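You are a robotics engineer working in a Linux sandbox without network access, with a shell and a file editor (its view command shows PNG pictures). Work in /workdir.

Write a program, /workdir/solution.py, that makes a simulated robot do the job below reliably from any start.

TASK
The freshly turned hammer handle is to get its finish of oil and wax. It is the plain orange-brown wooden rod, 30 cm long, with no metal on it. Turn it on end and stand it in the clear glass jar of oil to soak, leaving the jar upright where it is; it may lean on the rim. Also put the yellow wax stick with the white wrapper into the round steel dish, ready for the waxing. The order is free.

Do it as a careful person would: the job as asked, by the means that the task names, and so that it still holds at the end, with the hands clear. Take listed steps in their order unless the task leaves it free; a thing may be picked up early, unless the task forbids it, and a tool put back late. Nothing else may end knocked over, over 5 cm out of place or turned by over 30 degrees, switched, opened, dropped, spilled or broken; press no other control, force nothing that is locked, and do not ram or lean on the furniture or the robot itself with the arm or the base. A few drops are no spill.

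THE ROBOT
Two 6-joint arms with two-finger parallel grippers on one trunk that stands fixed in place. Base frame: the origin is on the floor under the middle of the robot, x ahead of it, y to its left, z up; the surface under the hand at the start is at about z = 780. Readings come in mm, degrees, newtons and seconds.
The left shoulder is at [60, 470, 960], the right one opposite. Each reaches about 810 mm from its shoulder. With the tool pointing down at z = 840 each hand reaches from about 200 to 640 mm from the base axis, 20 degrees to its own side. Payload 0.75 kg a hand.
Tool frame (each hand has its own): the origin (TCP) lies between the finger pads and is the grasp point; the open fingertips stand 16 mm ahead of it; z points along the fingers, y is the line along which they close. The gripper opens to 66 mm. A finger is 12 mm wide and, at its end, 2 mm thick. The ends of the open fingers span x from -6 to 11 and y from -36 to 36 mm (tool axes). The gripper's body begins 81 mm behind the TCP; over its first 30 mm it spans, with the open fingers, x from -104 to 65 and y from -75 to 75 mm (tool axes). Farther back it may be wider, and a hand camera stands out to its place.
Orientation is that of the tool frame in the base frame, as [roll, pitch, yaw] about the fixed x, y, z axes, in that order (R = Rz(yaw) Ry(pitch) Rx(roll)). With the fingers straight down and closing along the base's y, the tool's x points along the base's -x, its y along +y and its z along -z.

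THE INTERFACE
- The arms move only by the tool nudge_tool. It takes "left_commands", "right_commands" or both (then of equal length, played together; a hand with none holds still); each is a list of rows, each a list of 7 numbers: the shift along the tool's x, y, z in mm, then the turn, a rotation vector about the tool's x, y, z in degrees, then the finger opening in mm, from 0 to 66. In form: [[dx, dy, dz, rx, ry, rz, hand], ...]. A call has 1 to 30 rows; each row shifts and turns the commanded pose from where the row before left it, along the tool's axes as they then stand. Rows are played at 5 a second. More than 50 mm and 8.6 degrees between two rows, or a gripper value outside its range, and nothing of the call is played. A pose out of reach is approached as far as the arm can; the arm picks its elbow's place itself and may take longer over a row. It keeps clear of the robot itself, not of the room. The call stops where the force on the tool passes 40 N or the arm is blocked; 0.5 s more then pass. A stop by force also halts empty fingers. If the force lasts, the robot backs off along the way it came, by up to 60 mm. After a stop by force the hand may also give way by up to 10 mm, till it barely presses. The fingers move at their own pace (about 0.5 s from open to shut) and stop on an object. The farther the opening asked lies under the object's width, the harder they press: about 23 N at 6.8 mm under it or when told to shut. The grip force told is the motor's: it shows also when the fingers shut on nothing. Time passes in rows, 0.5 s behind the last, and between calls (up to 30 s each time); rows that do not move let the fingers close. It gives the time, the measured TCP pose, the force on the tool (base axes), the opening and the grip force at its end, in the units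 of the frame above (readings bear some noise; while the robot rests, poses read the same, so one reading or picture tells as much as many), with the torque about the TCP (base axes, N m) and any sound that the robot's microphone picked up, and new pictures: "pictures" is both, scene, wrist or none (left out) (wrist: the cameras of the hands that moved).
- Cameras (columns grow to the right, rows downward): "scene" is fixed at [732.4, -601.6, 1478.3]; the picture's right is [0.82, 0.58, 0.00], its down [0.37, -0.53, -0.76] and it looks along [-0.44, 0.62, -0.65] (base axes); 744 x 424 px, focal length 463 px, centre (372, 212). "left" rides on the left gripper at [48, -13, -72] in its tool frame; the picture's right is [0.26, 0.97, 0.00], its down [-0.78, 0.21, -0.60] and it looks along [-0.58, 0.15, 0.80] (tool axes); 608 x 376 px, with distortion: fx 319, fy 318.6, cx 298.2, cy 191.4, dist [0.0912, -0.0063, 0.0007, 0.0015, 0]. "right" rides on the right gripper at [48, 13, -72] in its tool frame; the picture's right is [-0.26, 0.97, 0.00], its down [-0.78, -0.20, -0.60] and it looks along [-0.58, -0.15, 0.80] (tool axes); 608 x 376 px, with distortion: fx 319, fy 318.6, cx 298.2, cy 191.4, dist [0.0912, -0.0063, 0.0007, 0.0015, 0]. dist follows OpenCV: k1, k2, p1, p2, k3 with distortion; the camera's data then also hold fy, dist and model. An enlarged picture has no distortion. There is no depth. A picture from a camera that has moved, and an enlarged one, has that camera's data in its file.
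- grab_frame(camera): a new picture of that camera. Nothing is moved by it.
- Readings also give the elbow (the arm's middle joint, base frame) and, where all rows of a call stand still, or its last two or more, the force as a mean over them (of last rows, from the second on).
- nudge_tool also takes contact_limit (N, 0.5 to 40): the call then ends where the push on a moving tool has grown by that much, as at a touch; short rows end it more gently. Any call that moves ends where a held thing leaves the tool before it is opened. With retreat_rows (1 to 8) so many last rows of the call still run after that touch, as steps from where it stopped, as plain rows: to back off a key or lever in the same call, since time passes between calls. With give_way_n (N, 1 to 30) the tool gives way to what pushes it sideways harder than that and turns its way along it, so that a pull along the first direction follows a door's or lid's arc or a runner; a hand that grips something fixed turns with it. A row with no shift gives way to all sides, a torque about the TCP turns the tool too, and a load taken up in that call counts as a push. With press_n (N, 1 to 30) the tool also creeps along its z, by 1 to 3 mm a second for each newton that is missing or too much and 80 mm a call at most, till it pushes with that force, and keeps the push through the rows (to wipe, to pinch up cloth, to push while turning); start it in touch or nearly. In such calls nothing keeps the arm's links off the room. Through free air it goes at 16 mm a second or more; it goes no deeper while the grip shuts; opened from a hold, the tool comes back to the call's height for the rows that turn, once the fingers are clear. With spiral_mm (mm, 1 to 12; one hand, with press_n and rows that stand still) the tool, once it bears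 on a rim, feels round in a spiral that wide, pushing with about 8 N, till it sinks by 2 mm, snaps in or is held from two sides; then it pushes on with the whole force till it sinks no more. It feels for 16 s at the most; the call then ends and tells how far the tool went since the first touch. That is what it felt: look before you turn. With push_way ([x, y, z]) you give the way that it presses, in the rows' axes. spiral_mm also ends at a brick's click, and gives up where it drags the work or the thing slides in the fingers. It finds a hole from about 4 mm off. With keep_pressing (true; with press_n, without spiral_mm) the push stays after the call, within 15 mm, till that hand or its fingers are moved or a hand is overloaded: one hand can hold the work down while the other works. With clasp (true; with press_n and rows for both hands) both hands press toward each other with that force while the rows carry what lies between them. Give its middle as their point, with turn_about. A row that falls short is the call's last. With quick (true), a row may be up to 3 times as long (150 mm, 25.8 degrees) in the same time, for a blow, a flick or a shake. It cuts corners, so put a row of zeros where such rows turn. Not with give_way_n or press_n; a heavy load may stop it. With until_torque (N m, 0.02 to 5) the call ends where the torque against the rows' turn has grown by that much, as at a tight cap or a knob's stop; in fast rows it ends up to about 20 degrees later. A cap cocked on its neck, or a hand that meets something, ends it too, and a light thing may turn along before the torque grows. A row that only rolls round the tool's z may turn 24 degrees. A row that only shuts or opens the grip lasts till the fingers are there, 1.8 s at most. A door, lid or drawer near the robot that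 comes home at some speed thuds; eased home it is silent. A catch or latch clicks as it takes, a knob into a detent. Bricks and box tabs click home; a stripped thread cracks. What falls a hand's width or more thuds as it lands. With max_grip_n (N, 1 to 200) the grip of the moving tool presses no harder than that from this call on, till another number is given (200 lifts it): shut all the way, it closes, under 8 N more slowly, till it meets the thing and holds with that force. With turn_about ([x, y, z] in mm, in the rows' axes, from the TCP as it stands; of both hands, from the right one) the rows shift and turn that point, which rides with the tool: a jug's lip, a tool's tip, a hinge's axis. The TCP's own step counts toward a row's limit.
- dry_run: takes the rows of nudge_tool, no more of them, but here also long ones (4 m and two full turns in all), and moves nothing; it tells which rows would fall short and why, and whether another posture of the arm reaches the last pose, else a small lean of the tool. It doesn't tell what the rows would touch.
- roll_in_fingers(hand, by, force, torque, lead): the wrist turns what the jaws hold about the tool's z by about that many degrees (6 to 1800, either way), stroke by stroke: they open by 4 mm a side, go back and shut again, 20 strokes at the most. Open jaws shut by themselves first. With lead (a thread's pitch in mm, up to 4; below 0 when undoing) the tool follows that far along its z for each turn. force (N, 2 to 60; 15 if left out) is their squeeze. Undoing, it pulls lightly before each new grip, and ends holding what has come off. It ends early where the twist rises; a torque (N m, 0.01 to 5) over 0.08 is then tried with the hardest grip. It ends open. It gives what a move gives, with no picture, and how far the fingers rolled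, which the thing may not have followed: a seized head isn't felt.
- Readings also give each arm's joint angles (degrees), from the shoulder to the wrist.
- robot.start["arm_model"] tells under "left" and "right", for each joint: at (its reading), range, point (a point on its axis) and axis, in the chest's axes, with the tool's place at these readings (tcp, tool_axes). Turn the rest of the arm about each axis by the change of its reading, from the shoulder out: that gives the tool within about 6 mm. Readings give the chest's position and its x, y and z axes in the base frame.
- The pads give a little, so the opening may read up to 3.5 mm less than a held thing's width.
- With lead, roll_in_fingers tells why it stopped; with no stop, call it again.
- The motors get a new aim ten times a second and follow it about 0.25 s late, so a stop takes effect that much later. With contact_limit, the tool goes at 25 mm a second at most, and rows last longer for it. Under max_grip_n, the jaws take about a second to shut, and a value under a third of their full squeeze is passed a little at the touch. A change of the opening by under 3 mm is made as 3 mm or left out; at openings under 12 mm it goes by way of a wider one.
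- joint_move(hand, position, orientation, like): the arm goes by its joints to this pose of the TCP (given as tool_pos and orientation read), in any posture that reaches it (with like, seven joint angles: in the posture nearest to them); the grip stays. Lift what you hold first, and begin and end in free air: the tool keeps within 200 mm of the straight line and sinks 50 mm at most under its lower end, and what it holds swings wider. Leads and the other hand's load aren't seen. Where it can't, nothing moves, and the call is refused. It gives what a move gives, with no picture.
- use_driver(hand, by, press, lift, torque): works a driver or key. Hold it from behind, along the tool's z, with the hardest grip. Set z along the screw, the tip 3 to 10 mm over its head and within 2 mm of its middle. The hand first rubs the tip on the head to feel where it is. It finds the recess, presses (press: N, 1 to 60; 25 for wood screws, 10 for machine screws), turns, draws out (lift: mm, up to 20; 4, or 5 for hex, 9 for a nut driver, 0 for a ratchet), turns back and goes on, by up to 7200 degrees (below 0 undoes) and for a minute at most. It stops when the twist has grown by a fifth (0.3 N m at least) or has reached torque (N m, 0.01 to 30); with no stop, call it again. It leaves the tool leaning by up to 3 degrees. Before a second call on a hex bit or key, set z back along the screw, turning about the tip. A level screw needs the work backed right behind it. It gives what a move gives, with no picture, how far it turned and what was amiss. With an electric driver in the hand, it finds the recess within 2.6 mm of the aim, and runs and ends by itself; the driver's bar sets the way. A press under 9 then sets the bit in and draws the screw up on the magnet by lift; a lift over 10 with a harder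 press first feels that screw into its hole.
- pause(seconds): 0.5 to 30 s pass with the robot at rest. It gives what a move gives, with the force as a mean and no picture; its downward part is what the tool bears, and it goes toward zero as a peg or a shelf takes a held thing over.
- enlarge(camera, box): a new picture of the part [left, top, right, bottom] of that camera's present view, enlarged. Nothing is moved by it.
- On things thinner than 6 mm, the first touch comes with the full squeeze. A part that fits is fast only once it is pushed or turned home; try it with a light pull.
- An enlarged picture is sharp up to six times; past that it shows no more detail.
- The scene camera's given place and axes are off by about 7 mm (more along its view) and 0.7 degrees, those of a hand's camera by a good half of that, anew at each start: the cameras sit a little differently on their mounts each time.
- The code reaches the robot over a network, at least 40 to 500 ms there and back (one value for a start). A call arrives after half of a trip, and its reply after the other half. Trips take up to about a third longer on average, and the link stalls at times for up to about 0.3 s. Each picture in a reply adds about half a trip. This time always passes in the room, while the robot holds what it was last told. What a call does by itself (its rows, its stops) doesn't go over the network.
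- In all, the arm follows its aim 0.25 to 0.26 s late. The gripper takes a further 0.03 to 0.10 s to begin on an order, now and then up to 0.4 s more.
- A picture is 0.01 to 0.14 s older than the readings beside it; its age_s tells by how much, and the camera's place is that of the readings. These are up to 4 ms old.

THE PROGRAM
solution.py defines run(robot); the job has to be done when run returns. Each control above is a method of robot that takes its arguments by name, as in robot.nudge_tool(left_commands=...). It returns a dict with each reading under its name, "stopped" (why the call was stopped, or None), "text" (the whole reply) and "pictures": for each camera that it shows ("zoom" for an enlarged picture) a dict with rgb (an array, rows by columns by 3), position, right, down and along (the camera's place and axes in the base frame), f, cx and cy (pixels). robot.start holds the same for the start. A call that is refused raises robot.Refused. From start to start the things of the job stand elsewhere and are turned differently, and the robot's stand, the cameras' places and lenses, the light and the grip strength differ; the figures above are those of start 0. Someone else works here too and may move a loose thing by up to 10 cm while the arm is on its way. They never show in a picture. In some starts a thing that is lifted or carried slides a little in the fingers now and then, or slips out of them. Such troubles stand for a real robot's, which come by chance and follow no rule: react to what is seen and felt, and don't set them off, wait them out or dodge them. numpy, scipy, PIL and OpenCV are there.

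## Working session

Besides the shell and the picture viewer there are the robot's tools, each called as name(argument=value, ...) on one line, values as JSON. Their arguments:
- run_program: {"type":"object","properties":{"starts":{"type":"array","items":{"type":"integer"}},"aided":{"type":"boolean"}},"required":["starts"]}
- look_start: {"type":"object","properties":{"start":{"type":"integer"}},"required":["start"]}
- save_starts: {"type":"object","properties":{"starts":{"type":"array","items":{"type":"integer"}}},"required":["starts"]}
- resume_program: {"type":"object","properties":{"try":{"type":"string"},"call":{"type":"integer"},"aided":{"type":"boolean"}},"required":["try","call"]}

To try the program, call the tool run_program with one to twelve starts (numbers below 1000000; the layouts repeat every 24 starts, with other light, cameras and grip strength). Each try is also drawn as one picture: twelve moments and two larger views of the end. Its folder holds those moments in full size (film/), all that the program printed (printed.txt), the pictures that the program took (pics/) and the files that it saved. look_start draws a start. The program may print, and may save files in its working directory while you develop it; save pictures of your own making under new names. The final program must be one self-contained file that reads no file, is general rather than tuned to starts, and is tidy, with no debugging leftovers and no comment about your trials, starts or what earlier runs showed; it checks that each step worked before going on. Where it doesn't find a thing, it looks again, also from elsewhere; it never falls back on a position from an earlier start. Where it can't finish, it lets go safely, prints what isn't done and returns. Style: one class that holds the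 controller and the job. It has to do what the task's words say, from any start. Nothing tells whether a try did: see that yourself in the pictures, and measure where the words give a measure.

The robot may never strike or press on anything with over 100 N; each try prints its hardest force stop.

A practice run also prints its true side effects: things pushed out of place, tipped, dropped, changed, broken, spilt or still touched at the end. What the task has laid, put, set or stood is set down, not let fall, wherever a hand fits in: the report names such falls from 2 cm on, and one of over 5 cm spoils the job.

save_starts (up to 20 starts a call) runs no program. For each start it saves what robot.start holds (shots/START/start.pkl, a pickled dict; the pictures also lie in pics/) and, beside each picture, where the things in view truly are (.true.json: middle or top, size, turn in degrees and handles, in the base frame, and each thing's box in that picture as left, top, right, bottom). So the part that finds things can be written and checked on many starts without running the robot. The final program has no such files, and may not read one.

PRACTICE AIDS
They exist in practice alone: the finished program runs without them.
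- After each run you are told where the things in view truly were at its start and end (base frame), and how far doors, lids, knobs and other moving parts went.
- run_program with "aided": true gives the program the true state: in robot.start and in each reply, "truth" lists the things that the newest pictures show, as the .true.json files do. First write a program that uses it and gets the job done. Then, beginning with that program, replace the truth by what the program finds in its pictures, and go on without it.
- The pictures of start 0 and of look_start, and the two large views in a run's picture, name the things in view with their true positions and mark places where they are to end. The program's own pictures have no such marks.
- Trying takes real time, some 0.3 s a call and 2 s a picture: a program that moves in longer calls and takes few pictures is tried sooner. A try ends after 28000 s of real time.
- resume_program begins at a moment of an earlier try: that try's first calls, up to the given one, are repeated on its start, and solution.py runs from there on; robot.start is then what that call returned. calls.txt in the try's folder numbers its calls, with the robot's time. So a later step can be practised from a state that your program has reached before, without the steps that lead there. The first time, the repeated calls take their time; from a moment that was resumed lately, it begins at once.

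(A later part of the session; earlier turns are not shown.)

```bash
cd /workdir; sed -n 420,900p dev/core.py
```

```text
        cost, joints = self.strain(hand, stages, name, lying, alone=True)
        # After a failure, chance has a say, so that the same mistake is not made again.
        chance = np.clip(3 * (self.tries[name] - 2), 0, 9)
        cost = cost + liking + self.dice.random(cost.shape) * chance
        if goals:
            best = np.unravel_index(np.argsort(cost, None)[:60], cost.shape)
            onward = self.carry_cost(hand, inv(grasps[best[1]])[:, None],
                                     joints[best][:, None, -1], name, goals)
            total = cost[best] + onward.min((0, 2))
            cost = np.full_like(cost, np.inf)
            cost[best] = total
        flip, index = np.unravel_index(cost.argmin(), cost.shape)
        return cost.min(), hand, grasps[index], flip

    @staticmethod
    def grasps(name):
        """Tool poses in the frame of a lying stick, with the fingertips just off the table."""
        stick = STICKS[name]
        along, lean, tilt, side = grid(stick.grips, (-12, 0, 12), range(-50, 51, 10), (0, 180))
        rotation = turn('XYZ', lean, 180 + tilt, side)
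        tips = np.transpose(grid((-2, 7.5), (-stick.opening / 2 - 2, stick.opening / 2 + 2), [16]))
        height = 4 - stick.rest - (tips @ rotation[:, 2].T).min(0)
        position = np.c_[along, -height * np.tan(np.radians(lean)), height]
        grazing = 2 * ramp(rotation[:, 2] @ SIGHT, -0.75, -0.3)
        liking = (tilt / 45) ** 2 + (lean / 7) ** 2 + ((along - stick.balance) / 28) ** 2 + grazing
        return pose(position, rotation), liking

    @staticmethod
    def approach(grasp):
        """Two poses from which the hand's camera sees the grasp, the grasp itself and the lift."""
        up = np.cross([1, 0, 0], grasp[..., :3, 1])
        up = up * np.sign(up[..., 2:])
        slant = np.degrees(np.arccos(-(up * (grasp[..., :3, :3] @ SIGHT)).sum(-1)))
        looking = grasp @ pose(rotation=turn('Y', (slant - 40).clip(0)))
        across_sight = looking[..., :3, :3] @ np.cross([0, 1, 0], SIGHT)
        stages = []
        for height in (75, 35):
            back = -(height * (up * across_sight).sum(-1) + 17.5) / across_sight[..., 0]
            shift = height * up + np.clip(back, -90, 90)[..., None] * [1, 0, 0]
            stages.append(pose(shift) @ looking)
        return np.stack(stages + [grasp, pose(55 * up) @ grasp], -3)

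    def berths(self, name, fine=False):
        """Poses for a stick in its vessel, either end down, and the point that touches down."""
        stick = STICKS[name]
        vessel, middle = VESSELS[stick.vessel], self.things[stick.vessel][:3, 3]
        headings = range(0, 360, 5 if fine else 15)
        if name == 'handle':
            end, heading, slope = grid((1, -1), headings, [90])
            under, aside, retreat, liking = 0, 0, 90, 0.5 * (end < 0)
        else:
            # The wax is longer than the dish's floor is wide: it lies aslant, up against the rim.
            end, heading, slope = grid((1, -1), headings, range(31, 50, 3) if fine else (34, 44))
            under, aside, retreat, liking = stick.rest, 27, 0, 0.7 * ramp(slope, 34, 44)
        rotation = turn('ZY', heading, end * slope)
        feet = np.c_[end * stick.half, 0 * end, np.full_like(end, -under)]
        landing = middle + UP * vessel.floor + turn('Z', heading)[..., 0] * (end * aside)[:, None]
        depth = vessel.height - vessel.floor
        return SimpleNamespace(poses=pose(landing - (rotation @ feet[..., None])[..., 0], rotation),
                               feet=feet, liking=liking, heights=(depth + 25, depth - 15),
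                               retreat=retreat)

    def nearest_berth(self):
        """The stages and the foot for putting the load in with little turning from how it hangs."""
        name, hand = self.load.name, self.load.hand
        berths = self.berths(name, fine=True)
        hanging = self.things[name][:3, :3]
        turning = Rotation.from_matrix(berths.poses[:, :3, :3] @ hanging.T).magnitude()
        near = np.argsort(turning)[:16 if name == 'handle' else 70]
        stages = self.descent(self.load.held, berths)[near]
        cost, joints = self.strain(hand, stages, name)
        travel = abs(joints[:, :, 0] - self.arms[hand].joints).sum(-1)
        cost[travel > 130] = np.inf
        total = (np.maximum(cost, EASY / 2) + travel / 30 + (np.degrees(turning[near]) / 10) ** 2
                 + berths.liking[near])
        flip, index = np.unravel_index(total.argmin(), total.shape)
        if cost[flip, index] > HARD:
            raise RuntimeError(f'this way into the {STICKS[name].vessel} is too tight')
        return stages[index], berths.feet[near[index]]

    def bare_spots(self, name):
        """Poses for a stick on parts of the table where the scene's picture shows only wood."""
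        stick = STICKS[name]
        x, y, heading = grid(range(300, 561, 40), range(-280, 281, 40), range(0, 360, 30))
        poses = pose(np.c_[x, y, np.full_like(x, TABLE + stick.rest)], turn('Z', heading))
        area = place(poses, np.transpose(grid(np.linspace(-1, 1, 21) * (stick.half + 15),
                                              np.arange(-45, 46, 15), [-stick.rest])))
        pixels = self.project(self.overview, area)[0]
        bare = self.sample(self.overview.bare[..., None], pixels, 0, 0)
        room = self.room(*self.stick_balls(name, poses), name).min(1)
        fitness = bare.mean(1) * (room > 35)
        poses = poses[fitness > min(0.98, fitness.max() - 0.01)]
        return SimpleNamespace(poses=poses, feet=np.tile(-UP * stick.rest, (len(poses), 1)),
                               liking=1.5 * ramp(poses[:, 0, 3], 380, 300), heights=OVER_SPOT,
                               retreat=0)

    def clear_footprint(self, name):
        """Mark the place from which a stick is taken as bare."""
        self.paint(self.overview.bare, 1, self.overview, SHAPES[name], self.things[name], 7)

    @staticmethod
    def descent(held, goals):
        """Tool poses over each goal, on the way in, at the goal and drawn back from it."""
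        tool = goals.poses @ inv(held)
        above = [pose(UP * height) @ tool for height in goals.heights]
        return np.stack(above + [tool, tool @ pose([0, 0, -goals.retreat])], -3)

    def carry_cost(self, hand, held, joints, name, goals):
        """What each goal costs in either wrist posture, for a hand that comes from these joints."""
        stages = self.descent(held, goals)
        cost, there = self.strain(hand, stages, name, alone=True)
        return cost + goals.liking + abs(there[..., 0, :] - joints).sum(-1) / 250

    def strain(self, hand, tools, name=None, lying=None, alone=False):
        """Cost and joint angles, in either wrist posture, for passing through a row of tool poses.

        The cost grows near the end of the reach or of a joint's range, with a straight wrist and
        close to obstacles. The named stick is the one worked on; it counts only where it lies.
        With alone, the other arm is taken to have made way.
        """
        joints, reach = self.solve(hand, tools)
        balls = self.arm_balls(hand, joints[0], STICKS[name].opening if name else WIDE)
        room = self.room(*balls, name, None if alone else OTHER[hand])
        body = np.s_[..., 2 * len(FINGER_BALLS):]
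        room[body] = np.minimum(room, self.over_table(*balls) - 10)[body]
        if lying is not None:
            beside = self.from_stick(name, lying, balls[0]) - balls[1]
            room[body] = np.minimum(room, beside + 5)[body]
        margin = np.minimum(joints - JOINT_RANGE[0], JOINT_RANGE[1] - joints).min(-1)
        cost = 0
        for value, free, limit in ((reach, 540, 588), (margin, 13, 3),
                                   (abs(joints[..., 4]), 35, 13), (room.min(-1), 28, 6)):
            share = np.maximum((value - free) / (limit - free), 0).max(-1)
            cost = cost + 3 * share ** 2 + 3 * share ** 8
        jump = abs(np.diff(joints, axis=-2)).max((-1, -2), initial=0)
        return cost + 2 * HARD * (jump > 70), joints

    def watch(self, hand, vessel, stages, flip):
        """Bring the free hand's camera to where it sees the load go in, and is not in its way."""
        arm, carrier = self.arms[hand], OTHER[hand]
        target = self.things[vessel][:3, 3] + UP * VESSELS[vessel].height
        heading, slope, distance = grid(range(0, 360, 12), (28, 38, 48, 58), (250, 310, 370, 440))
        middle = target - UP * 0.35 * VESSELS[vessel].height
        tools, sight = self.viewpoints(hand, middle, heading, slope, distance)
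        cost, joints = self.strain(hand, tools[:, None], self.load.name)
        own = self.arm_balls(hand, joints[0, :, 0], WIDE)
        there = self.solve(carrier, stages)[0][flip]
        coming = np.linspace(self.arms[carrier].joints, there[0], 7)[1:-1]
        points = target + np.vstack([disc(UP, 40, 40), np.outer((-40, 35, 70), UP)])
        eyes, scene = (tools @ arm.mount)[:, :3, 3], self.lens['scene'].pose[:3, 3]
        for angles in there[:2]:
            cost += 4 * self.hidden(eyes, points, *self.arm_balls(carrier, angles, WIDE))
        cost += (5 * self.hidden(scene, points, *own)
                 + 6 * (sight @ (stages[0] @ self.load.held)[:3, 0]) ** 4
                 + 3 * (sight @ unit(target - scene)) ** 4
                 + 40 * ramp(self.from_carrier(there, *own), 70, 10) ** 2
                 + 10 * ramp(self.from_carrier(coming, *own), 80, 20)
                 + ((distance - 280) / 130) ** 2 + ((slope - 40) / 25) ** 2
                 + abs(joints[:, :, 0] - arm.joints).sum(-1) / 300)
        if cost.min() > HARD:
            return self.park(hand)
        self.set_fingers(hand, WIDE)
        self.travel(hand, joints[np.unravel_index(cost.argmin(), cost.shape)][0])

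    def viewpoints(self, hand, target, heading, slope, distance):
        """Tool poses that put a point into the part of the picture that the fingers leave free."""
        mount = self.arms[hand].mount
        rotation = turn('ZY', heading, 115 + slope)
        sight = rotation @ mount[:3, :3] @ unit(np.array([0, -0.2, 1]))
        return pose(target - sight * distance[:, None] - rotation @ mount[:3, 3], rotation), sight

    @staticmethod
    def hidden(eye, points, balls, radii):
        """The share of the points that the balls hide from an eye."""
        rays = (points - eye[..., None, :])[..., None, :]
        balls = (balls - eye[..., None, :])[..., None, :, :]
        along = np.clip((balls * rays).sum(-1) / (rays ** 2).sum(-1), 0, 1)
        return (norm(balls - along[..., None] * rays, axis=-1) < radii).any(-1).mean(-1)

    def routes(self, hand, goal, daring):
        """Lists of joint angles that lead to the goal clear of everything, the best first."""
        arm, found = self.arms[hand], []
        for stops, count in ((0, 1), (1, 150), (2, 200)):
            share = np.sort(self.dice.random((count, stops, 1)), 1)
            detour = self.dice.normal([0, -20, 0, 0, 0, 0], [15, 12, 18, 20, 20, 25],
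                                      (count, stops, 6))
            detour *= self.dice.uniform(0, daring, (count, 1, 1))
            vias = arm.joints + share * (goal - arm.joints) + detour
            vias = np.clip(vias, JOINT_RANGE[0] + 8, JOINT_RANGE[1] - 8)
            vias[..., 2] = np.maximum(vias[..., 2], 35)
            nodes = np.concatenate([np.tile(arm.joints, (count, 1, 1)), vias,
                                    np.tile(goal, (count, 1, 1))], 1)
            share = np.linspace(0, 1, 24 - 6 * stops)[:, None]
            path = nodes[:, :-1, None] + share * np.diff(nodes, axis=1)[:, :, None]
            path = path.reshape(count, -1, 6)
            tools = self.forward(hand, path)[0]
            room = self.room_on_the_way(hand, path, tools)
            strides = np.diff(tools[..., :3, 3], axis=1, prepend=tools[:, :1, :3, 3])
            way = np.cumsum(norm(strides, axis=-1), 1)
            wanted = np.minimum(room[:, :1] + way / 5,
                                room[:, -1:].clip(15) + (way[:, -1:] - way) / 5)
            lack = (np.minimum(wanted, 40) - room).max(1).clip(0)
            cost = way[:, -1] + abs(np.diff(nodes, axis=1)).sum((1, 2)) + 60 * stops + 40 * lack
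            if self.load and self.load.hand == hand:
                # What slips from the fingers should land on the bench, and not fall far.
                cost += 2 * (tools[..., 2, 3].max(1) + (300 - tools[..., 0, 3].min(1)).clip(0))
            cost[(lack > 20) | (vias[..., 4] ** 2 < 100).any(1)] = np.inf
            if stops == 0 and lack[0] < 3:
                yield nodes[0, 1:]
            else:
                found += [(cost[i], nodes[i, 1:]) for i in np.argsort(cost)[:3] if cost[i] < np.inf]
        yield from (nodes for _, nodes in sorted(found, key=lambda route: route[0]))

    def room_on_the_way(self, hand, joints, tools):
        """How far the arm, and what it carries, stay from everything at these joint angles."""
        name = self.load.name if self.load and self.load.hand == hand else None
        balls, radii = self.arm_balls(hand, joints, self.arms[hand].gap)
        room = np.minimum(self.room(balls, radii, name, OTHER[hand]),
                          self.over_table(balls, radii) - 10).min(-1)
        if name:
            load, radius = self.load_balls(tools)
            links = slice(-2 * len(LINK_BALLS), None)
            own = norm(load[..., None, :] - balls[..., None, links, :], axis=-1) - radii[links]
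            near = [self.room(load, radius, name, OTHER[hand]), self.over_table(load, radius),
                    own.min(-1) + 15 - radius]
            if name == 'wax' and 'jar' in self.things:
                # The wax is not carried over the open oil.
                near.append(norm(load[..., :2] - self.things['jar'][:2, 3], axis=-1) - 35)
            room = np.minimum(room, np.min(near, (0, -1)))
        return room

    def room(self, balls, radii, but, other=None):
        """How far each ball is from the robot's stand, the things but one, and the other arm."""
        gaps = np.hypot((balls[..., 0] - STAND_FRONT).clip(0), (balls[..., 2] - STAND_TOP).clip(0))
        if other:
            arm = self.arms[other]
            for centre, radius in zip(*self.arm_balls(other, arm.joints, arm.gap, coarse=True)):
                gaps = np.minimum(gaps, norm(balls - centre, axis=-1) - radius)
        for name, thing in self.things.items():
            if name in VESSELS:
                vessel, away = VESSELS[name], balls - thing[:3, 3]
                wall = np.interp(away[..., 2], (0, vessel.height), (vessel.base, vessel.rim))
                gaps = np.minimum(gaps, np.hypot(norm(away[..., :2], axis=-1) - wall,
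                                                 (away[..., 2] - vessel.height).clip(0)) - 2)
            elif name != but:
                gaps = np.minimum(gaps, self.from_stick(name, thing, balls))
        return gaps - radii

    def from_carrier(self, joints, balls, radii):
        """How close a set of balls gets to the load and its arm at any of these joint angles."""
        hand = self.load.hand
        arm, sizes = self.arm_balls(hand, joints, WIDE)
        load, size = self.load_balls(self.forward(hand, joints)[0])
        sizes = np.r_[sizes, np.full(load.shape[1], size + 5)]
        gaps = norm(balls[..., None, None, :] - np.hstack([arm, load]), axis=-1) - sizes
        return (gaps.min((-1, -2)) - radii).min(-1)

    @staticmethod
    def over_table(balls, radii):
        return balls[..., 2] - radii - TABLE

    @staticmethod
    def from_stick(name, thing, points):
        stick = STICKS[name]
        local = abs((points - thing[:3, 3]) @ thing[:3, :3]) - [stick.half - 12, 0, 0]
        return norm(local.clip(0), axis=-1) - stick.radius

    def arm_balls(self, hand, joints, gap, coarse=False):
        """Centres and radii of balls that fill the fingers, the gripper and the arm's links."""
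        tool, elbow, wrist = self.forward(hand, joints)
        finger = FINGER_BALLS + [0, gap / 2, 0, 0]
        gripper = np.vstack([finger, finger * [1, -1, 1, 1], BODY_BALLS])
        if coarse:
            gripper = np.array([[0, 0, -15, 50], [-70, 0, -105, 50], [10, -40, -85, 55],
                                [10, 40, -85, 55], [0, 0, -150, 45]])
        links = [start[..., None, :] + LINK_BALLS * (end - start)[..., None, :]
                 for start, end in ((wrist, elbow), (elbow, self.arms[hand].shoulder))]
        return (np.concatenate([place(tool, gripper[:, :3])] + links, -2),
                np.r_[gripper[:, 3], np.repeat([42, 50], len(LINK_BALLS))])

    @staticmethod
    def stick_balls(name, poses):
        stick = STICKS[name]
        axis = np.outer(np.linspace(-1, 1, 11) * (stick.half - 8), [1, 0, 0])
        return place(poses, axis), stick.radius

    def load_balls(self, tools):
        return self.stick_balls(self.load.name, tools @ self.load.held)

    # ------------------------------------------------------------------------------ kinematics

    def correct(self, hand, tool):
        """Take note of where the tool truly is at the present reading."""
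        arm = self.arms[hand]
        arm.shift = tool[:3, 3] - arm.reading[:3, 3]
        arm.twist = arm.reading[:3, :3].T @ tool[:3, :3]
        arm.located = True

    def corrected(self, hand, reading):
        """Where the tool truly is when the motors read this pose."""
        arm = self.arms[hand]
        return pose(reading[..., :3, 3] + arm.shift, reading[..., :3, :3] @ arm.twist)

    def as_read(self, hand, tool):
        arm = self.arms[hand]
        return pose(tool[..., :3, 3] - arm.shift, tool[..., :3, :3] @ arm.twist.T)

    def tool(self, hand):
        return self.corrected(hand, self.arms[hand].reading)

    def forward(self, hand, joints):
        """The tool's pose, the elbow and the wrist at these joint angles."""
        arm, mirror = self.arms[hand], -SIDE[hand]
        swing, lift, bend, roll, pitch, spin = np.moveaxis(joints, -1, 0)
        elbow = arm.shoulder + UPPER_ARM * turn('ZY', mirror * swing, lift + ELBOW_BEND)[..., 2]
        forearm = turn('ZY', mirror * swing, lift + bend)
        wrist = elbow + FOREARM * forearm[..., 2]
        rotation = forearm @ turn('ZYZ', mirror * roll, pitch, mirror * spin)
        tool = self.corrected(hand, pose(wrist + HAND * rotation[..., 2], rotation))
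        return tool, elbow + arm.shift, wrist + arm.shift

    def solve(self, hand, tool):
        """Joint angles for a tool pose in both wrist postures, and the wrist's reach."""
        reading, mirror = self.as_read(hand, tool), -SIDE[hand]
        wrist = reading[..., :3, 3] - HAND * reading[..., :3, 2] - self.arms[hand].shoulder
        reach = norm(wrist, axis=-1)
        swing = np.degrees(np.arctan2(wrist[..., 1], wrist[..., 0]))
        lean, inner, outer = np.degrees(np.arccos(np.clip([
            wrist[..., 2] / reach,
            (UPPER_ARM ** 2 + reach ** 2 - FOREARM ** 2) / (2 * UPPER_ARM * reach),
            (FOREARM ** 2 + reach ** 2 - UPPER_ARM ** 2) / (2 * FOREARM * reach)], -1, 1)))
        lift, bend = lean - inner - ELBOW_BEND, inner + outer + ELBOW_BEND
        rest = np.swapaxes(turn('ZY', swing, lean + outer), -1, -2) @ reading[..., :3, :3]
        postures = []
        for sign in (1, -1):
            roll = np.degrees(np.arctan2(sign * rest[..., 1, 2], sign * rest[..., 0, 2]))
            pitch = sign * np.degrees(np.arccos(np.clip(rest[..., 2, 2], -1, 1)))
            spin = np.degrees(np.arctan2(sign * rest[..., 2, 1], -sign * rest[..., 2, 0]))
            postures.append(np.stack([mirror * swing, lift, bend, mirror * roll, pitch,
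                                      mirror * spin], -1))
        return np.array(postures), reach

    # ---------------------------------------------------------------------------------- moving

    def note(self, reply, mover=None):
        """Take over the readings of a reply, and notice when the load has left the fingers."""
        for hand, arm in self.arms.items():
            rotation = Rotation.from_euler('xyz', reply[f'{hand}_orientation'], degrees=True)
            arm.reading = pose(reply[f'{hand}_tool_pos'], rotation.as_matrix())
            arm.joints = np.delete(reply[f'{hand}_joint angles'], 2)    # the third is fixed
            arm.gap = reply[f'{hand}_finger_gap']
            arm.pressing = reply[f'{hand}_ft_force'][2] > PRESSING
            if mover is None or (hand == mover and reply['stopped']):
                arm.aim = arm.reading[:3, :3]       # the orientation that is commanded
        if self.load:
            name, hand = self.load.name, self.load.hand
            if self.arms[hand].gap < EMPTY:
                self.load = None
                if self.things.pop(name)[2, 3] > TABLE + 75:
                    self.dropped.add(name)
                raise RuntimeError(f'the {name} slipped out of the fingers')
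            self.things[name] = self.tool(hand) @ self.load.held

    def nudge(self, hand, steps):
        """Play steps, each a pose in the frame of the one before; tells if they were stopped."""
        arm = self.arms[hand]
        spins = Rotation.from_matrix(steps[:, :3, :3]).as_rotvec(degrees=True)
        rows = np.c_[steps[:, :3, 3], spins, np.full(len(steps), arm.opening)]
        reply = self.robot.nudge_tool(**{f'{hand}_commands': rows.round(3).tolist()})
        for step in steps:
            arm.aim = arm.aim @ step[:3, :3]
        self.note(reply, hand)
        return bool(reply['stopped'])

    def set_fingers(self, hand, opening):
        arm = self.arms[hand]
        if opening != arm.opening:
            arm.opening = opening
            for _ in range(3):      # a stop by force halts the fingers too
                if not self.nudge(hand, pose(np.zeros((4, 3)))):
                    break

    def push(self, hand, shift, spin=np.zeros(3), step=15.0):
        """Move the commanded pose by a shift and a spin in the base's axes."""
        count = int(np.clip(np.ceil(max(norm(shift) / step, np.degrees(norm(spin)) / 4)), 1, 29))
        start = pose(rotation=self.arms[hand].aim)
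        path = np.array([moved(start, share * shift, share * spin)
                         for share in (*np.linspace(0, 1, count + 1), 1)])
        return self.nudge(hand, inv(path[:-1]) @ path[1:])

    def glide(self, hand, goal, tolerance, foot=None, gentle=False, headroom=15):
        """Move in a straight line, and make up for the joints' give until the readings agree.

        What counts is the tool's origin or, if given, a point of the load; it may stay above the
        goal by the headroom. A hand that comes down on something eases off and stays there.
        """
        point = np.zeros(3) if foot is None else place(self.load.held, foot)[0]
        stops, before = 0, np.zeros(3)
        for attempt in range(8):
            tool = self.tool(hand)
            miss, spin = (place(goal, point) - place(tool, point))[0], offset(tool, goal)[1]
            if -headroom < miss[2] < min(headroom, 8):
                miss[2] = 0
            askew = np.degrees(norm(spin)) > (1.5 if attempt == 0 else max(2.5, tolerance))
            if attempt > 0 and self.arms[hand].pressing:
                self.push(hand, UP * 7)
                break
            if stops > 1 or attempt == 7 or (norm(miss) < tolerance and not askew):
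                break
            # An arm that has overshot would swing back as far, so it gets half the correction.
            overshot, before = miss @ before < -0.5 * before @ before, miss
            turned = (place(moved(tool, spin=spin * askew), point) - place(tool, point))[0]
            stops += self.push(hand, miss / (1 + overshot) - turned, spin * askew,
                               step=7 if gentle else 15)
        if norm(miss) > tolerance + 6:
            raise RuntimeError(f'the {hand} hand stays {norm(miss):.0f} mm short of its goal')

    def withdraw(self, hand, goal):
        """Move in a straight line into free air, where going a little too far does no harm."""
        way = offset(self.tool(hand), goal)[0]
        for _ in range(4):
            shift, spin = offset(self.tool(hand), goal)
            if shift @ way <= 15 * norm(way):
                return
            self.push(hand, shift, spin)

    def sink(self, hand, height):
        """Go down by about this much, until the hand no longer follows; then ease off.

        The force readings are mostly the joints' friction, so they cannot tell of a light touch.
        """
        lag, moving = 0, False
        while height > -25 and lag < 32:
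            stride, before = np.clip(height - 8, 7, 20), self.tool(hand)[2, 3]
            self.push(hand, -UP * stride, step=4)
            sunk = before - self.tool(hand)[2, 3]
            height, lag = height - sunk, lag + stride - sunk
            if moving and sunk < 0.35 * stride:
                break
            if sunk > 0.7 * stride:
                lag, moving = 0, True
        self.push(hand, UP * min(lag + 4, 16))

    def travel(self, hand, goal):
        """Go through free air by the joints."""
        arm = self.arms[hand]
        if abs(goal - arm.joints).max() < 5:
            return
        arm.located = False     # the readings are off in another way in another posture
        for attempt, daring in enumerate((1, 1, 1.4, 1.8, 1.4, 1.8)):
            for route in self.routes(hand, goal, daring):
                start = arm.joints
                for joints in route:
                    # The robot often refuses to pass a straight wrist, which rows can do.
                    by_rows = attempt > 0 or joints[4] * arm.joints[4] < 0
                    if not (self.swing(hand, joints) or (by_rows and self.follow(hand, joints))):
                        break
                else:
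                    return
                if abs(arm.joints - start).max() > 2:
                    break
        raise RuntimeError(f'the {hand} arm finds no free way')

    def swing(self, hand, joints):
        """One move by the joints; false if the robot will not make it."""
        joints = joints - [0, SAG, 0, 0, 0, 0]
        reading = self.as_read(hand, self.forward(hand, joints)[0])
        angles = Rotation.from_matrix(reading[:3, :3]).as_euler('xyz', degrees=True)
        try:
            reply = self.robot.joint_move(hand=hand, position=reading[:3, 3].tolist(),
                                          orientation=angles.tolist(),
                                          like=np.insert(joints, 2, 0).tolist())
        except self.robot.Refused:
            return False
        self.arms[hand].aim = reading[:3, :3]
        self.note(reply, hand)
        if reply['stopped']:
            raise RuntimeError(f'the {hand} arm was stopped: {reply["stopped"]}')
        return True

    def follow(self, hand, joints):
```

```bash
cd /workdir; sed -n 900,1461p dev/core.py
```

```text
    def follow(self, hand, joints):
        """The same move by the joints, played as rows; false if the arm does not get there."""
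        arm = self.arms[hand]
        count = int(abs(joints - arm.joints) @ [2, 2, 1.5, 1, 1, 1] / 6.5) + 1
        path = self.as_read(hand, self.forward(hand, np.linspace(arm.joints, joints, count + 1))[0])
        steps = inv(path[:-1]) @ path[1:]
        for first in range(0, count, 30):
            if self.nudge(hand, steps[first:first + 30]):
                raise RuntimeError(f'the {hand} arm was stopped on its way')
        return abs(joints - arm.joints).max() < 12

    def arrive(self, hand, tool, flip, lift=0):
        """Travel to a pose, or to above it with the shoulder raised by some degrees."""
        self.travel(hand, self.solve(hand, tool)[0][flip] - [0, lift, 0, 0, 0, 0])

    def park(self, hand):
        """Take a hand out of the other's way and out of the scene camera's view of the table."""
        aside = pose([250, 380 * SIDE[hand], 1100], turn('ZY', -25 * SIDE[hand], 180))
        self.arrive(hand, aside, 0)

    # ----------------------------------------------------------------------------------- finding

    def calibrate(self, hand):
        """Find how the camera sits on the gripper from where it sees the fingertips."""
        view, tool = self.view(hand), self.tool(hand)
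        view.clear[:] = 1
        view.clear[int(self.project(view, place(tool, -12 * UP))[0][0, 1]):] = 0
        shape = self.finger_shape(self.arms[hand].gap, 50, 0.02)
        sight, fits = unit(tool[:3, 3] - view.pose[:3, 3]), []
        for depth in range(-15, 16, 5):
            guesses = [moved(tool, sight * depth)]
            guess = self.search(view, shape, guesses, disc(sight, 12, 1.5), 1.5)[0]
            fits.append(self.refine(view, shape, guess, np.array([4, 4, 4, 0.4, 0.4, 0.4]), 3))

        def contrast_at_tips(fit):      # the fingers' long edges fit at wrong depths too
            points, normals, _ = self.outline(view, shape, fit.pose, 1.0)
            pixels = self.project(view, place(fit.pose, points))[0]
            inner, outer = (self.sample(view.maps, pixels + k * normals, BLACK, 0) for k in (-3, 3))
            return np.clip(inner - outer, 0, 0.6)[points[:, 2] > 8].mean()

        fit = max(fits, key=contrast_at_tips)
        if fit.score > 0.5:
            self.arms[hand].mount = inv(fit.pose) @ view.pose

    def survey(self):
        """Find all things, with the hands out of the way."""
        first = self.overview is None
        for hand in () if first else SIDE:
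            self.park(hand)
        self.overview = self.view('scene')
        for name, stick in STICKS.items():
            if name in self.done and self.in_vessel('scene', name):
                self.confirm('scene', stick.vessel, self.things[stick.vessel])
            else:
                self.find(stick.vessel, whole=self.overview)
                self.find(name, whole=self.overview)
        for hand, arm in self.arms.items():
            if first:
                self.look({}, [hand], landmarks=True)
                arm.usual = arm.shift, arm.twist
            # What was learnt from a load, which may have sat askew, holds no longer.
            arm.shift, arm.twist = arm.usual

    def refresh(self):
        """Check on the things that the scene camera can see; true if one had to be found anew."""
        names = [name for name in self.things if name not in self.done and self.doubt[name] < 5
                 and not (self.load and self.load.name == name)]
        changed = False
        for name in names:
            before = self.things[name]
            view = self.view('scene', {name: before})
            if self.load:
                view = self.past_load(view, self.things[self.load.name])
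            in_view = self.match(view, SHAPES[name], before, 2).seen > 0.6
            if in_view and not self.confirm('scene', name, before, view):
                self.find(name)
            if name not in self.things:
                return True
            shift, spin = offset(before, self.things[name])
            changed |= norm(shift) > 10 or (name in STICKS and np.degrees(norm(spin)) > 8)
        return changed

    def seek_load_and_vessel(self):
        """Take the load aside, so that it and its vessel are in plain view, and find both anew."""
        name, hand = self.load.name, self.load.hand
        self.back_out()
        self.park(OTHER[hand])
        aside = self.arms[hand].joints - np.outer((15, 25, 35, -20, 0), [1, 0, 0, 0, 0, 0])
        room = self.room_on_the_way(hand, aside, self.forward(hand, aside)[0])
        self.travel(hand, aside[np.minimum(room, 30).argmax()])
        self.find(STICKS[name].vessel)
        self.look({name: 60}, ['scene', hand])

    def find(self, name, whole=None):
        """Look for a thing where it was, on the table and in its vessel, from ever new places."""
        self.done.discard(name)
        for camera in self.lookouts():
            score = name in self.things and self.confirm(camera, name, self.things[name])
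            plain = PROOF[name] + 0.15
            for guess in self.scan(whole or self.view(camera), name) if score < plain else ():
                if score < plain:
                    score = max(score, self.confirm(camera, name, guess, rival=score))
            if (name in STICKS and self.in_vessel(camera, name, score)) or score:
                return
            whole = None
        self.things.pop(name, None)
        if self.load and name == STICKS[self.load.name].vessel:
            raise RuntimeError(f'the {name} is nowhere to be seen')

    def lookouts(self):
        """The scene camera; the same with the hands aside; the hands, moved over the table."""
        yield 'scene'
        free = [hand for hand in SIDE if not (self.load and self.load.hand == hand)]
        for hand in free:
            self.park(hand)
        yield 'scene'
        for x, y in ((450, 60), (580, -40), (400, -100), (520, 260)):
            for hand in free:
                target = np.array([x, y * SIDE[hand], TABLE])
                tools, _ = self.viewpoints(hand, target, *grid(range(0, 360, 20), (50, 60), [380]))
                cost, joints = self.strain(hand, tools[:, None])
                cost = cost + abs(joints[:, :, 0] - self.arms[hand].joints).sum(-1) / 300
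                if cost.min() < EASY:
                    self.set_fingers(hand, WIDE)
                    self.travel(hand, joints[np.unravel_index(cost.argmin(), cost.shape)][0])
                    yield hand
                    self.park(hand)

    @staticmethod
    def resting(name):
        return TABLE + (STICKS[name].rest if name in STICKS else 0)

    def scan(self, view, name):
        """The likeliest poses for a thing anywhere on the table."""
        shape = SHAPES[name]
        anchor = shape[0][1].mean(0) * [name != 'handle', 0, 1]
        middle = np.array([520, -100, self.resting(name)])
        shifts = disc(UP, 560, 4.0)
        shifts = shifts[abs(shifts[:, 0]) < 320]
        colour = view.maps[..., shape[0][0]]
        sizes = 3 if name in STICKS else int(view.f / 24), int(view.f / 14)
        blurred = np.dstack([cv2.blur(colour, (size, size)) for size in sizes])
        pixels = self.project(view, middle + anchor * UP + shifts)[0]
        here, around = (self.sample(blurred, pixels, k, 0) for k in (0, 1))
        count = np.clip((here > 0.4).sum(), 1, 4000 if name in STICKS else None)
        shifts = shifts[np.argsort((here <= 0.4) + around - here)[:count]]
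        headings = np.arange(0, 360, {'handle': 3, 'wax': 8}.get(name, 360))
        guesses = pose(middle, turn('Z', headings)) @ pose(anchor * [-1, 0, 0])
        return self.search(view, shape, guesses, shifts, 4.0, 4)

    def confirm(self, camera, name, guess, view=None, rival=0):
        """Fit a thing on the table near a guess; if it is there, keep the pose, give a score."""
        view, scene = view or self.view(camera, {name: guess}), camera == 'scene'
        play = ON_TABLE * (1 if scene else [1, 1, 15, 4, 4, 1])
        shifts, fits = disc(UP, 16 if scene else 32, 2.0), []
        if name == 'handle':
            shifts = shifts + 2 * np.outer(shifts @ guess[:3, 0], guess[:3, 0])
        for end in (0, 180) if name in STICKS else [0]:
            guesses = [moved(guess, spin=UP * np.radians(end + angle))
                       for angle in (range(-8, 9, 2) if name in STICKS else [0])]
            best = self.search(view, SHAPES[name], guesses, shifts, 2.0)[0]
            fits.append(self.refine(view, SHAPES[name], best, play))
        fit = max(fits, key=lambda fit: fit.score)
        if fit.score < max(PROOF[name], rival) or fit.seen < 0.4 or not self.filled(name, fit):
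            return 0
        heading = np.degrees(np.arctan2(fit.pose[1, 0], fit.pose[0, 0])) * (name in STICKS)
        self.things[name] = pose(np.r_[fit.pose[:2, 3], self.resting(name)], turn('Z', heading))
        self.doubt[name] = 1.5 if scene else 25
        return fit.score

    def filled(self, name, fit):
        """Whether a fitted outline has the thing's colour within it."""
        colour, part = SHAPES[name][0]
        inner = [part.mean(0) + share * (part - part.mean(0)) for share in (0.3, 0.55, 0.8)]
        pixels = self.project(fit.view, place(fit.pose, np.vstack(inner)))[0]
        pixels = pixels[self.sample(fit.view.clear[..., None], pixels, 0, 0) > 0]
        return self.sample(fit.view.maps, pixels, colour, 0).sum() >= 0.42 * len(pixels)

    def in_vessel(self, camera, name, rival=0):
        """Whether a stick is seen resting in its vessel, with a better score than a rival place."""
        stick = STICKS[name]
        if stick.vessel not in self.things:
            return False
        vessel, middle = VESSELS[stick.vessel], self.things[stick.vessel][:3, 3]
        if name == 'handle':
            upright, lean, heading = grid((90, -90), range(0, 21, 5), range(0, 360, 20))
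            rotation = turn('ZY', heading, upright + lean)
            rising = rotation[..., 0] * np.sign(rotation[:, 2:, 0])
            position = UP * (vessel.floor + 55) + rising * (stick.half - 55)
        else:
            slope, heading = grid(range(-32, 33, 8), range(0, 360, 12))
            rotation, position = turn('ZY', heading, slope), UP * (vessel.floor + 31)
        guesses = pose(middle + position, rotation)
        view = self.view(camera, {stick.vessel: self.things[stick.vessel], name: guesses[0]})
        sight = unit(middle - view.pose[:3, 3])
        shifts = disc(sight, 21 if camera == 'scene' else 39, 3.0)
        likeliest = [self.search(view, SHAPES[name], some, shifts, 3.0)[0]
                     for some in np.array_split(guesses, 2 if name == 'handle' else 3)]
        fit = max((self.refine(view, SHAPES[name], guess, IN_VESSEL) for guess in likeliest),
                  key=lambda fit: fit.score)
        if fit.score < max(0.5, rival) or fit.seen < 0.4:
            return False
        self.things[name] = fit.pose
        self.done.add(name)
        return True

    def look(self, wanted, cameras, landmarks=False):
        """Fit the hands' true poses and the load's to new pictures; true if all wanted is seen.

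        Each wanted thing comes with the distance within which it is sought. With landmarks, the
        other things on the table are used too, where they are plainly seen.
        """
        others = [name for name in self.things if landmarks and name not in (*wanted, *self.done)]
        poses = self.reconcile(self.sightings(wanted, others, cameras))
        for key, found in poses.items():
            if key in SIDE:
                self.correct(key, found)
            else:
                self.things[key] = found
        if self.load and self.load.name in poses:
            hand, found = self.load.hand, poses[self.load.name]
            self.load.held = self.centred(inv(self.tool(hand)) @ found)
            self.correct(hand, found @ inv(self.load.held))
        return set(wanted) <= set(poses)

    def sightings(self, wanted, others, cameras):
        """Names and fits of things in new pictures; none if a vessel has plainly left its place."""
        carried = self.load.name if self.load else None
        framed = {name: self.things[name] for name in wanted}
        views = [self.view(camera, framed if camera == 'scene' else None) for camera in cameras]
        sightings = []
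        for view in views:
            if carried and carried not in wanted:
                view = self.past_load(view, self.things[carried])
            for name in (*wanted, *others):
                fit = self.spot(view, name, wanted.get(name, 15))
                proven = (fit.seen > (0.45 if name in VESSELS and self.adrift(view) else 0.25)
                          and fit.score > (0.48 if name in wanted else 0.65))
                gone = view.camera == 'scene' and fit.seen > 0.6 and fit.score < 0.35
                if proven and (name == carried or self.filled(name, fit)):
                    sightings.append((name, fit))
                elif gone and name in VESSELS:
                    return []
                if name == carried:
                    view = self.past_load(view, fit.pose)
        return sightings

    def reconcile(self, sightings):
        """The poses of things and hands that agree with the sightings, the odd ones left out."""
        while sightings:
            priors = self.priors(sightings)
            poses = {key: prior for key, (prior, _) in priors.items()}
            for noise in (20, 8, 3, 1.5):
                self.adjust(sightings, poses, priors, noise)
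            for reach in (3, 2, 1.5):
                checked = [(name, self.match(fit.view, SHAPES[name], poses[name], reach))
                           for name, fit in sightings]
                self.adjust(checked, poses, priors, 0.6)
            kept = [after.score / before.score
                    for (_, before), (_, after) in zip(sightings, checked)]
            if min(kept) > 0.6:
                return poses
            del sightings[int(np.argmin(kept))]
        return {}

    def priors(self, sightings):
        """Where the hands and things in the sightings are thought to be, and how firmly."""
        priors = {fit.view.camera: (self.tool(fit.view.camera), HAND_PLAY)
                  for _, fit in sightings if fit.view.camera != 'scene'}
        # Only the scene camera can tell that a thing is elsewhere and not the hand.
        placed = [name for name, fit in sightings if fit.view.camera == 'scene']
        for name, _ in sightings:
            doubt = 1 if name in placed else self.doubt[name] / 20
            play = ON_TABLE * [doubt, doubt, 1, 1, 1, doubt]
            if self.load and name == self.load.name:
                located = self.arms[self.load.hand].located
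                play = IN_HAND[name] * np.repeat([0.4 if located else 1, 1], 3)
            priors[name] = (self.things[name], play)
        return priors
< truncated lines 280-299 >
...g fit gets by more easily where little of its outline can be checked.
        return max((self.refine(view, SHAPES[name], guess, play) for guess in guesses),
                   key=lambda fit: fit.score * min(fit.seen, 0.8) * (1 + self.filled(name, fit)))

    # ---------------------------------------------------------------------------------- pictures

    @staticmethod
    def optics(picture):
        axes = Rotation.from_matrix(np.c_[picture['right'], picture['down'], picture['along']])
        return SimpleNamespace(pose=pose(picture['position'], axes.as_matrix()),
                               f=float(picture['f']),
                               centre=np.float32([picture['cx'], picture['cy']]) - 0.5)

    @staticmethod
    def hues(rgb):
        """Red over green, green over blue, and brightness, all as logarithms."""
        red, green, blue = np.moveaxis(np.log(rgb.astype(np.float32) + 6), -1, 0)
        return red - green, green - blue, green

    def wood_hue(self, rgb):
        red, yellow, light = self.hues(rgb)
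        wood = (red > 0.1) & (yellow > 0.3) & (light > 4.4) & (rgb[..., 0] < 250)
        return (np.median(red[wood]), np.median(yellow[wood])) if wood.any() else (0.3, 0.6)

    def view(self, camera, things=None):
        """A new picture, enlarged round the given things, with its features and what hides it."""
        size, lens = np.array(self.size[camera]), self.lens[camera]
        if camera in SIDE:
            lens.pose = self.tool(camera) @ self.arms[camera].mount
        low, high, depth = 0 * size, size, np.inf
        if things:
            pixels, depths = self.project(lens, np.vstack(
                [place(thing, part) for name, thing in things.items() for _, part in SHAPES[name]]))
            depth = depths.mean()
            half = np.maximum(np.ptp(pixels, axis=0) / 2 + 60 * lens.f / max(depth, 60), size / 12)
            half = np.minimum(half, size / 2)
            middle = np.clip((pixels.min(0) + pixels.max(0)) / 2, half, size - half)
            low, high = middle - half, middle + half
        box = [int(edge) for edge in (*low, *high)]
        picture = self.robot.enlarge(camera=camera, box=box)['pictures']['zoom']
        view = self.optics(picture)
        view.camera, view.rgb = camera, picture['rgb']
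        if camera in SIDE:
            view.pose = lens.pose
        self.add_features(view)
        self.mask_arms(view, depth)
        return view

    def add_features(self, view):
        """Maps of how each pixel differs from the bench's wood, whatever the light."""
        red, yellow, light = self.hues(view.rgb)
        red, yellow = red - self.wood[view.camera][0], yellow - self.wood[view.camera][1]
        # Where the red is overexposed, it is made up from the yellow that goes with it.
        red = np.where(view.rgb[..., 0] < 250, red, np.maximum(red, yellow))
        wood = (abs(red) < 0.08) & (abs(yellow) < 0.17)
        if wood.mean() > 0.05:
            red, yellow, light = (hue - np.median(hue[wood]) for hue in (red, yellow, light))
        else:
            light = light - np.percentile(light, 75)
        # The oil is dark amber but where it mirrors a lamp; such a patch is wider than a shaving.
        amber = ramp(yellow - light, 0.3, 1.2) * ramp(yellow, -0.1, 0.15)
        width = int(6 * view.f / max(view.pose[2, 3] - TABLE, 200)) | 1
        sheen = cv2.morphologyEx(ramp(-red - yellow, 0.3, 0.55) * ramp(light, -0.7, -0.4),
                                 cv2.MORPH_OPEN, np.ones((width, width)))
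        maps = {ORANGE: ramp(red, 0.04, 0.28) * ramp(light, -1.8, -1.3),
                YELLOW: ramp(red + 0.3 * yellow, -0.02, 0.13) * ramp(light, -1.5, -1.1),
                WHITE: ramp(-red - yellow, 0.03, 0.38) * ramp(light, -1.2, -0.6),
                GREY: ramp(-red - yellow, 0.2, 0.5), DARKER: -4 * light,
                BLACK: ramp(-light, 0.3, 1.0), OIL: np.maximum(amber, sheen)}
        view.maps = np.float32(np.dstack([maps[feature] for feature in sorted(maps)]))
        view.bare = np.float32((abs(red) < 0.08) & (abs(yellow) < 0.17) & (light > -0.8))

    def mask_arms(self, view, depth):
        """Mark the pixels that the robot's own parts cover, as far as they lie before a depth."""
        view.clear = np.ones(view.rgb.shape[:2], np.uint8)
        for hand, arm in self.arms.items():
            if hand == view.camera:
                fingers = self.finger_shape(arm.gap, 66, 0.3)
                self.paint(view.clear, 0, view, fingers, self.tool(hand), view.f / 40)
                continue
            balls, radii = self.arm_balls(hand, arm.joints, arm.gap)
            for pixel, distance, radius in zip(*self.project(view, balls), radii):
                if radius < distance < depth + 10:
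                    size = int((radius + 3) * view.f / distance)
                    cv2.circle(view.clear, np.int32(pixel), size, 0, -1)

    def past_load(self, view, load):
        """The same view without the load, and with a wider margin round all that hides it."""
        view = SimpleNamespace(**{**vars(view), 'clear': view.clear.copy()})
        depth = self.project(view, load[:3, 3])[1]
        if depth > 30:
            self.paint(view.clear, 0, view, SHAPES[self.load.name], load, 1)
        width = 2 * int(5 * view.f / max(depth, 300)) + 1
        view.clear = cv2.erode(view.clear, np.ones((width, width)))
        return view

    def paint(self, image, value, view, shape, thing, border):
        for _, part in shape:
            hull = cv2.convexHull(np.int32(self.project(view, place(thing, part))[0].round()))
            cv2.fillConvexPoly(image, hull, value)
            cv2.polylines(image, [hull], True, value, int(border))

    @staticmethod
    def finger_shape(gap, length, flare):
        tip = np.array([[x, gap / 2 + y, 16] for x in (-2.1, 7.4) for y in (0, 1.6)])
        root = tip + length * np.array([[x, y, -1] for x in (-0.18, 0.33) for y in (0, flare)])
        return [(BLACK, np.vstack([tip, root]) * [1, side, 1]) for side in (1, -1)]

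    @staticmethod
    def project(view, points):
        eye = view.pose.astype(points.dtype)
        local = (points - eye[:3, 3]) @ eye[:3, :3]
        depth = np.maximum(local[..., 2], 1.0)
        return local[..., :2] * (view.f / depth)[..., None] + view.centre, depth

    @staticmethod
    def sample(maps, pixels, features, outside):
        height, width = maps.shape[:2]
        column, row = np.moveaxis(np.int32(np.floor(pixels + 0.5)), -1, 0)
        inside = (column >= 0) & (column < width) & (row >= 0) & (row < height)
        return np.where(inside, maps[row * inside, column * inside, features], outside)

    def outline(self, view, shape, thing, step):
        """Points along a shape's outline in a picture, their outward normals and their features."""
        eye, parts = (inv(thing) @ view.pose)[:3, 3], []
        for feature, cloud in shape:
            pixels, depth = self.project(view, place(thing, cloud))
            if depth.min() > 12:
                hull = cv2.convexHull(np.float32(pixels), returnPoints=False)[:, 0]
                edges = np.roll(pixels[hull], -1, 0) - pixels[hull]
                parts.append(SimpleNamespace(feature=feature, ring=cloud[hull], pixels=pixels[hull],
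                                             normals=unit(edges[:, ::-1] * [1, -1] + 1e-9),
                                             distance=norm(cloud.mean(0) - eye)))
        opaque = shape[-1][0] != DARKER      # a vessel's inner outline shows within its outer one
        points, normals, features = [np.zeros((0, 3))], [np.zeros((0, 2))], [np.zeros(0, int)]
        for part in parts:
            sides = np.roll(part.ring, -1, 0) - part.ring
            lengths = norm(sides, axis=1)
            ends = np.cumsum(lengths)
            stations = np.arange(step / 2, ends[-1], step)
            side = np.searchsorted(ends, stations)
            share = 1 - (ends[side] - stations) / lengths[side]
            line = part.ring[side] + sides[side] * share[:, None]
            pixels, depth = self.project(view, place(thing, line))
            beyond = pixels + part.normals[side] * (view.f / depth)[:, None]
            shown = np.ones(len(line), bool)
            for other in parts:
                covers = other.feature == part.feature or other.distance < part.distance
                if opaque and other is not part and covers:
                    shown &= ((beyond[:, None] - other.pixels) * other.normals).sum(-1).max(1) > 0
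            points.append(line[shown])
            normals.append(part.normals[side][shown])
            features.append(np.full(shown.sum(), part.feature))
        return np.vstack(points), np.vstack(normals), np.concatenate(features)

    def search(self, view, shape, guesses, shifts, step, count=1):
        """Of all guesses with all shifts, those whose outline has the most contrast across it."""
        scale = view.f / max(self.project(view, guesses[0][:3, 3])[1], 60)
        maps = cv2.GaussianBlur(view.maps, (0, 0), max(0.4, 0.35 * step * scale))
        maps[view.clear == 0] = np.nan
        scores = np.zeros((len(guesses), len(shifts)))
        for guess, score in zip(guesses, scores):
            points, normals, features = self.outline(view, shape, guess, 6.0)
            if len(points) < 8:
                continue
            shifted = np.float32(place(guess, points)) + np.float32(shifts)[:, None]
            pixels, depth = self.project(view, shifted)
            across = np.float32(normals) * (0.9 * step * view.f / np.maximum(depth, 30))[..., None]
            contrast = np.clip(self.sample(maps, pixels - across, features, np.nan)
                               - self.sample(maps, pixels + across, features, np.nan), -0.4, 1)
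            seen = np.isfinite(contrast).sum(1)
            score[:] = np.nansum(contrast, 1) / np.maximum(seen, 0.6 * len(points))
        found = []
        for _ in range(count):
            guess, shift = np.unravel_index(scores.argmax(), scores.shape)
            found.append(moved(guesses[guess], shifts[shift]))
            scores[:, norm(shifts - shifts[shift], axis=1) < 10 * step] = -1
        return found

    def match(self, view, shape, thing, reach):
        """Pair outline points with edges within reach; the score is the share that lie on one."""
        points, normals, features = self.outline(view, shape, thing, 3.0)
        pixels, depth = self.project(view, place(thing, points))
        fit = SimpleNamespace(view=view, pose=thing, points=points[:0], score=0.0, seen=0.0)
        if len(points) < 8:
            return fit
        scale = view.f / np.maximum(depth, 30)
        width, span = max(1.2, 0.5 * np.median(scale)), max(2.5, reach * np.median(scale))
        offsets = np.arange(-span, span + 0.01, 0.5)

        def across(image, shift):
            at = np.float32(pixels[:, None] + normals[:, None] * (offsets + shift)[:, None])
            return cv2.remap(image, at[..., 0], at[..., 1], cv2.INTER_LINEAR)

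        clear = (across(view.clear, -width) & across(view.clear, width)).all(1) & (depth > 20)
        steps = np.zeros((len(points), len(offsets)), np.float32)
        for feature in set(features):
            image = np.ascontiguousarray(view.maps[..., feature])
            contrast = sum(across(image, -k * width) - across(image, k * width)
                           for k in (0.5, 1, 1.5)) / 3
            steps[features == feature] = contrast[features == feature]
        peaks, inner = np.zeros_like(steps), steps[:, 1:-1]
        peaks[:, 1:-1] = inner * ((inner >= steps[:, :-2]) & (inner > steps[:, 2:]))
        best = (np.tanh(peaks) * (1 - 0.5 * (offsets / span) ** 2)).argmax(1)
        strength = ramp(peaks[np.arange(len(points)), best], 0.12, 0.45) * clear
        found = np.flatnonzero(strength)
        before, peak, after = (steps[found, best[found] + k] for k in (-1, 0, 1))
        gaps = offsets[best[found]] + 0.25 * (before - after) / (before - 2 * peak + after - 1e-9)
        fit.points, fit.normals, fit.weights = points[found], normals[found], strength[found]
        fit.pixels = pixels[found] + fit.normals * gaps[:, None]
        fit.seen = clear.mean()
        votes = ramp(steps[:, abs(offsets) <= max(1.5, np.median(scale))].max(1), 0.12, 0.45)
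        fit.score = votes[clear].sum() / max(clear.sum(), 0.4 * len(points))
        return fit

    def refine(self, view, shape, guess, play, reach=5.0):
        """Draw a shape's outline onto the edges in one picture."""
        poses = {'thing': guess}
        for reach in (reach, 0.7 * reach, 3, 2, 1.5):
            self.adjust([('thing', self.match(view, shape, poses['thing'], reach))], poses,
                        {'thing': (guess, play)}, max(0.6, reach / 3))
        return self.match(view, shape, poses['thing'], 1.5)

    def adjust(self, sightings, poses, priors, noise):
        """Robust least squares: move things and hands until outlines lie on their matched edges."""
        slots = {key: slice(6 * k, 6 * k + 6) for k, key in enumerate(priors)}
        firmness = block_diag(*[guess[:3, :3] / spread ** 2 @ guess[:3, :3].T
                                for guess, play in priors.values()
                                for spread in (play[:3], np.radians(play[3:]))])

        def follow_hands():
            for _, fit in sightings:
                if fit.view.camera in priors:
                    fit.view.pose = poses[fit.view.camera] @ self.arms[fit.view.camera].mount

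        for _ in range(3):
            follow_hands()
            normal = firmness.copy()
            pull = firmness @ np.ravel([offset(poses[key], priors[key][0]) for key in priors])
            for name, fit in sightings:
                if not len(fit.points):
                    continue
                view, points = fit.view, place(poses[name], fit.points)
                pixels, depth = self.project(view, points)
                errors = ((fit.pixels - pixels) * fit.normals).sum(1) * depth / view.f
                inward = ((view.centre - pixels) * fit.normals).sum(1) / view.f
                ways = np.c_[fit.normals, inward] @ view.pose[:3, :3].T
                spread = np.maximum(noise, 0.6 * depth / view.f)
                weights = fit.weights / (spread ** 2 + errors ** 2) * min(1, 30 / len(errors))
                slopes = np.zeros((len(errors), len(pull)))
                for key, sign in ((name, 1), (view.camera, -1)):
                    if key in priors:
                        levers = np.cross(points - poses[key][:3, 3], ways)
                        slopes[:, slots[key]] = sign * np.c_[ways, levers]
                normal += slopes.T @ (slopes * weights[:, None])
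                pull += slopes.T @ (weights * errors)
            change = np.linalg.solve(normal, pull)
            for key, slot in slots.items():
                poses[key] = moved(poses[key], *change[slot].reshape(2, 3))
        follow_hands()


def run(robot):
    FinishingJob(robot).run()
```

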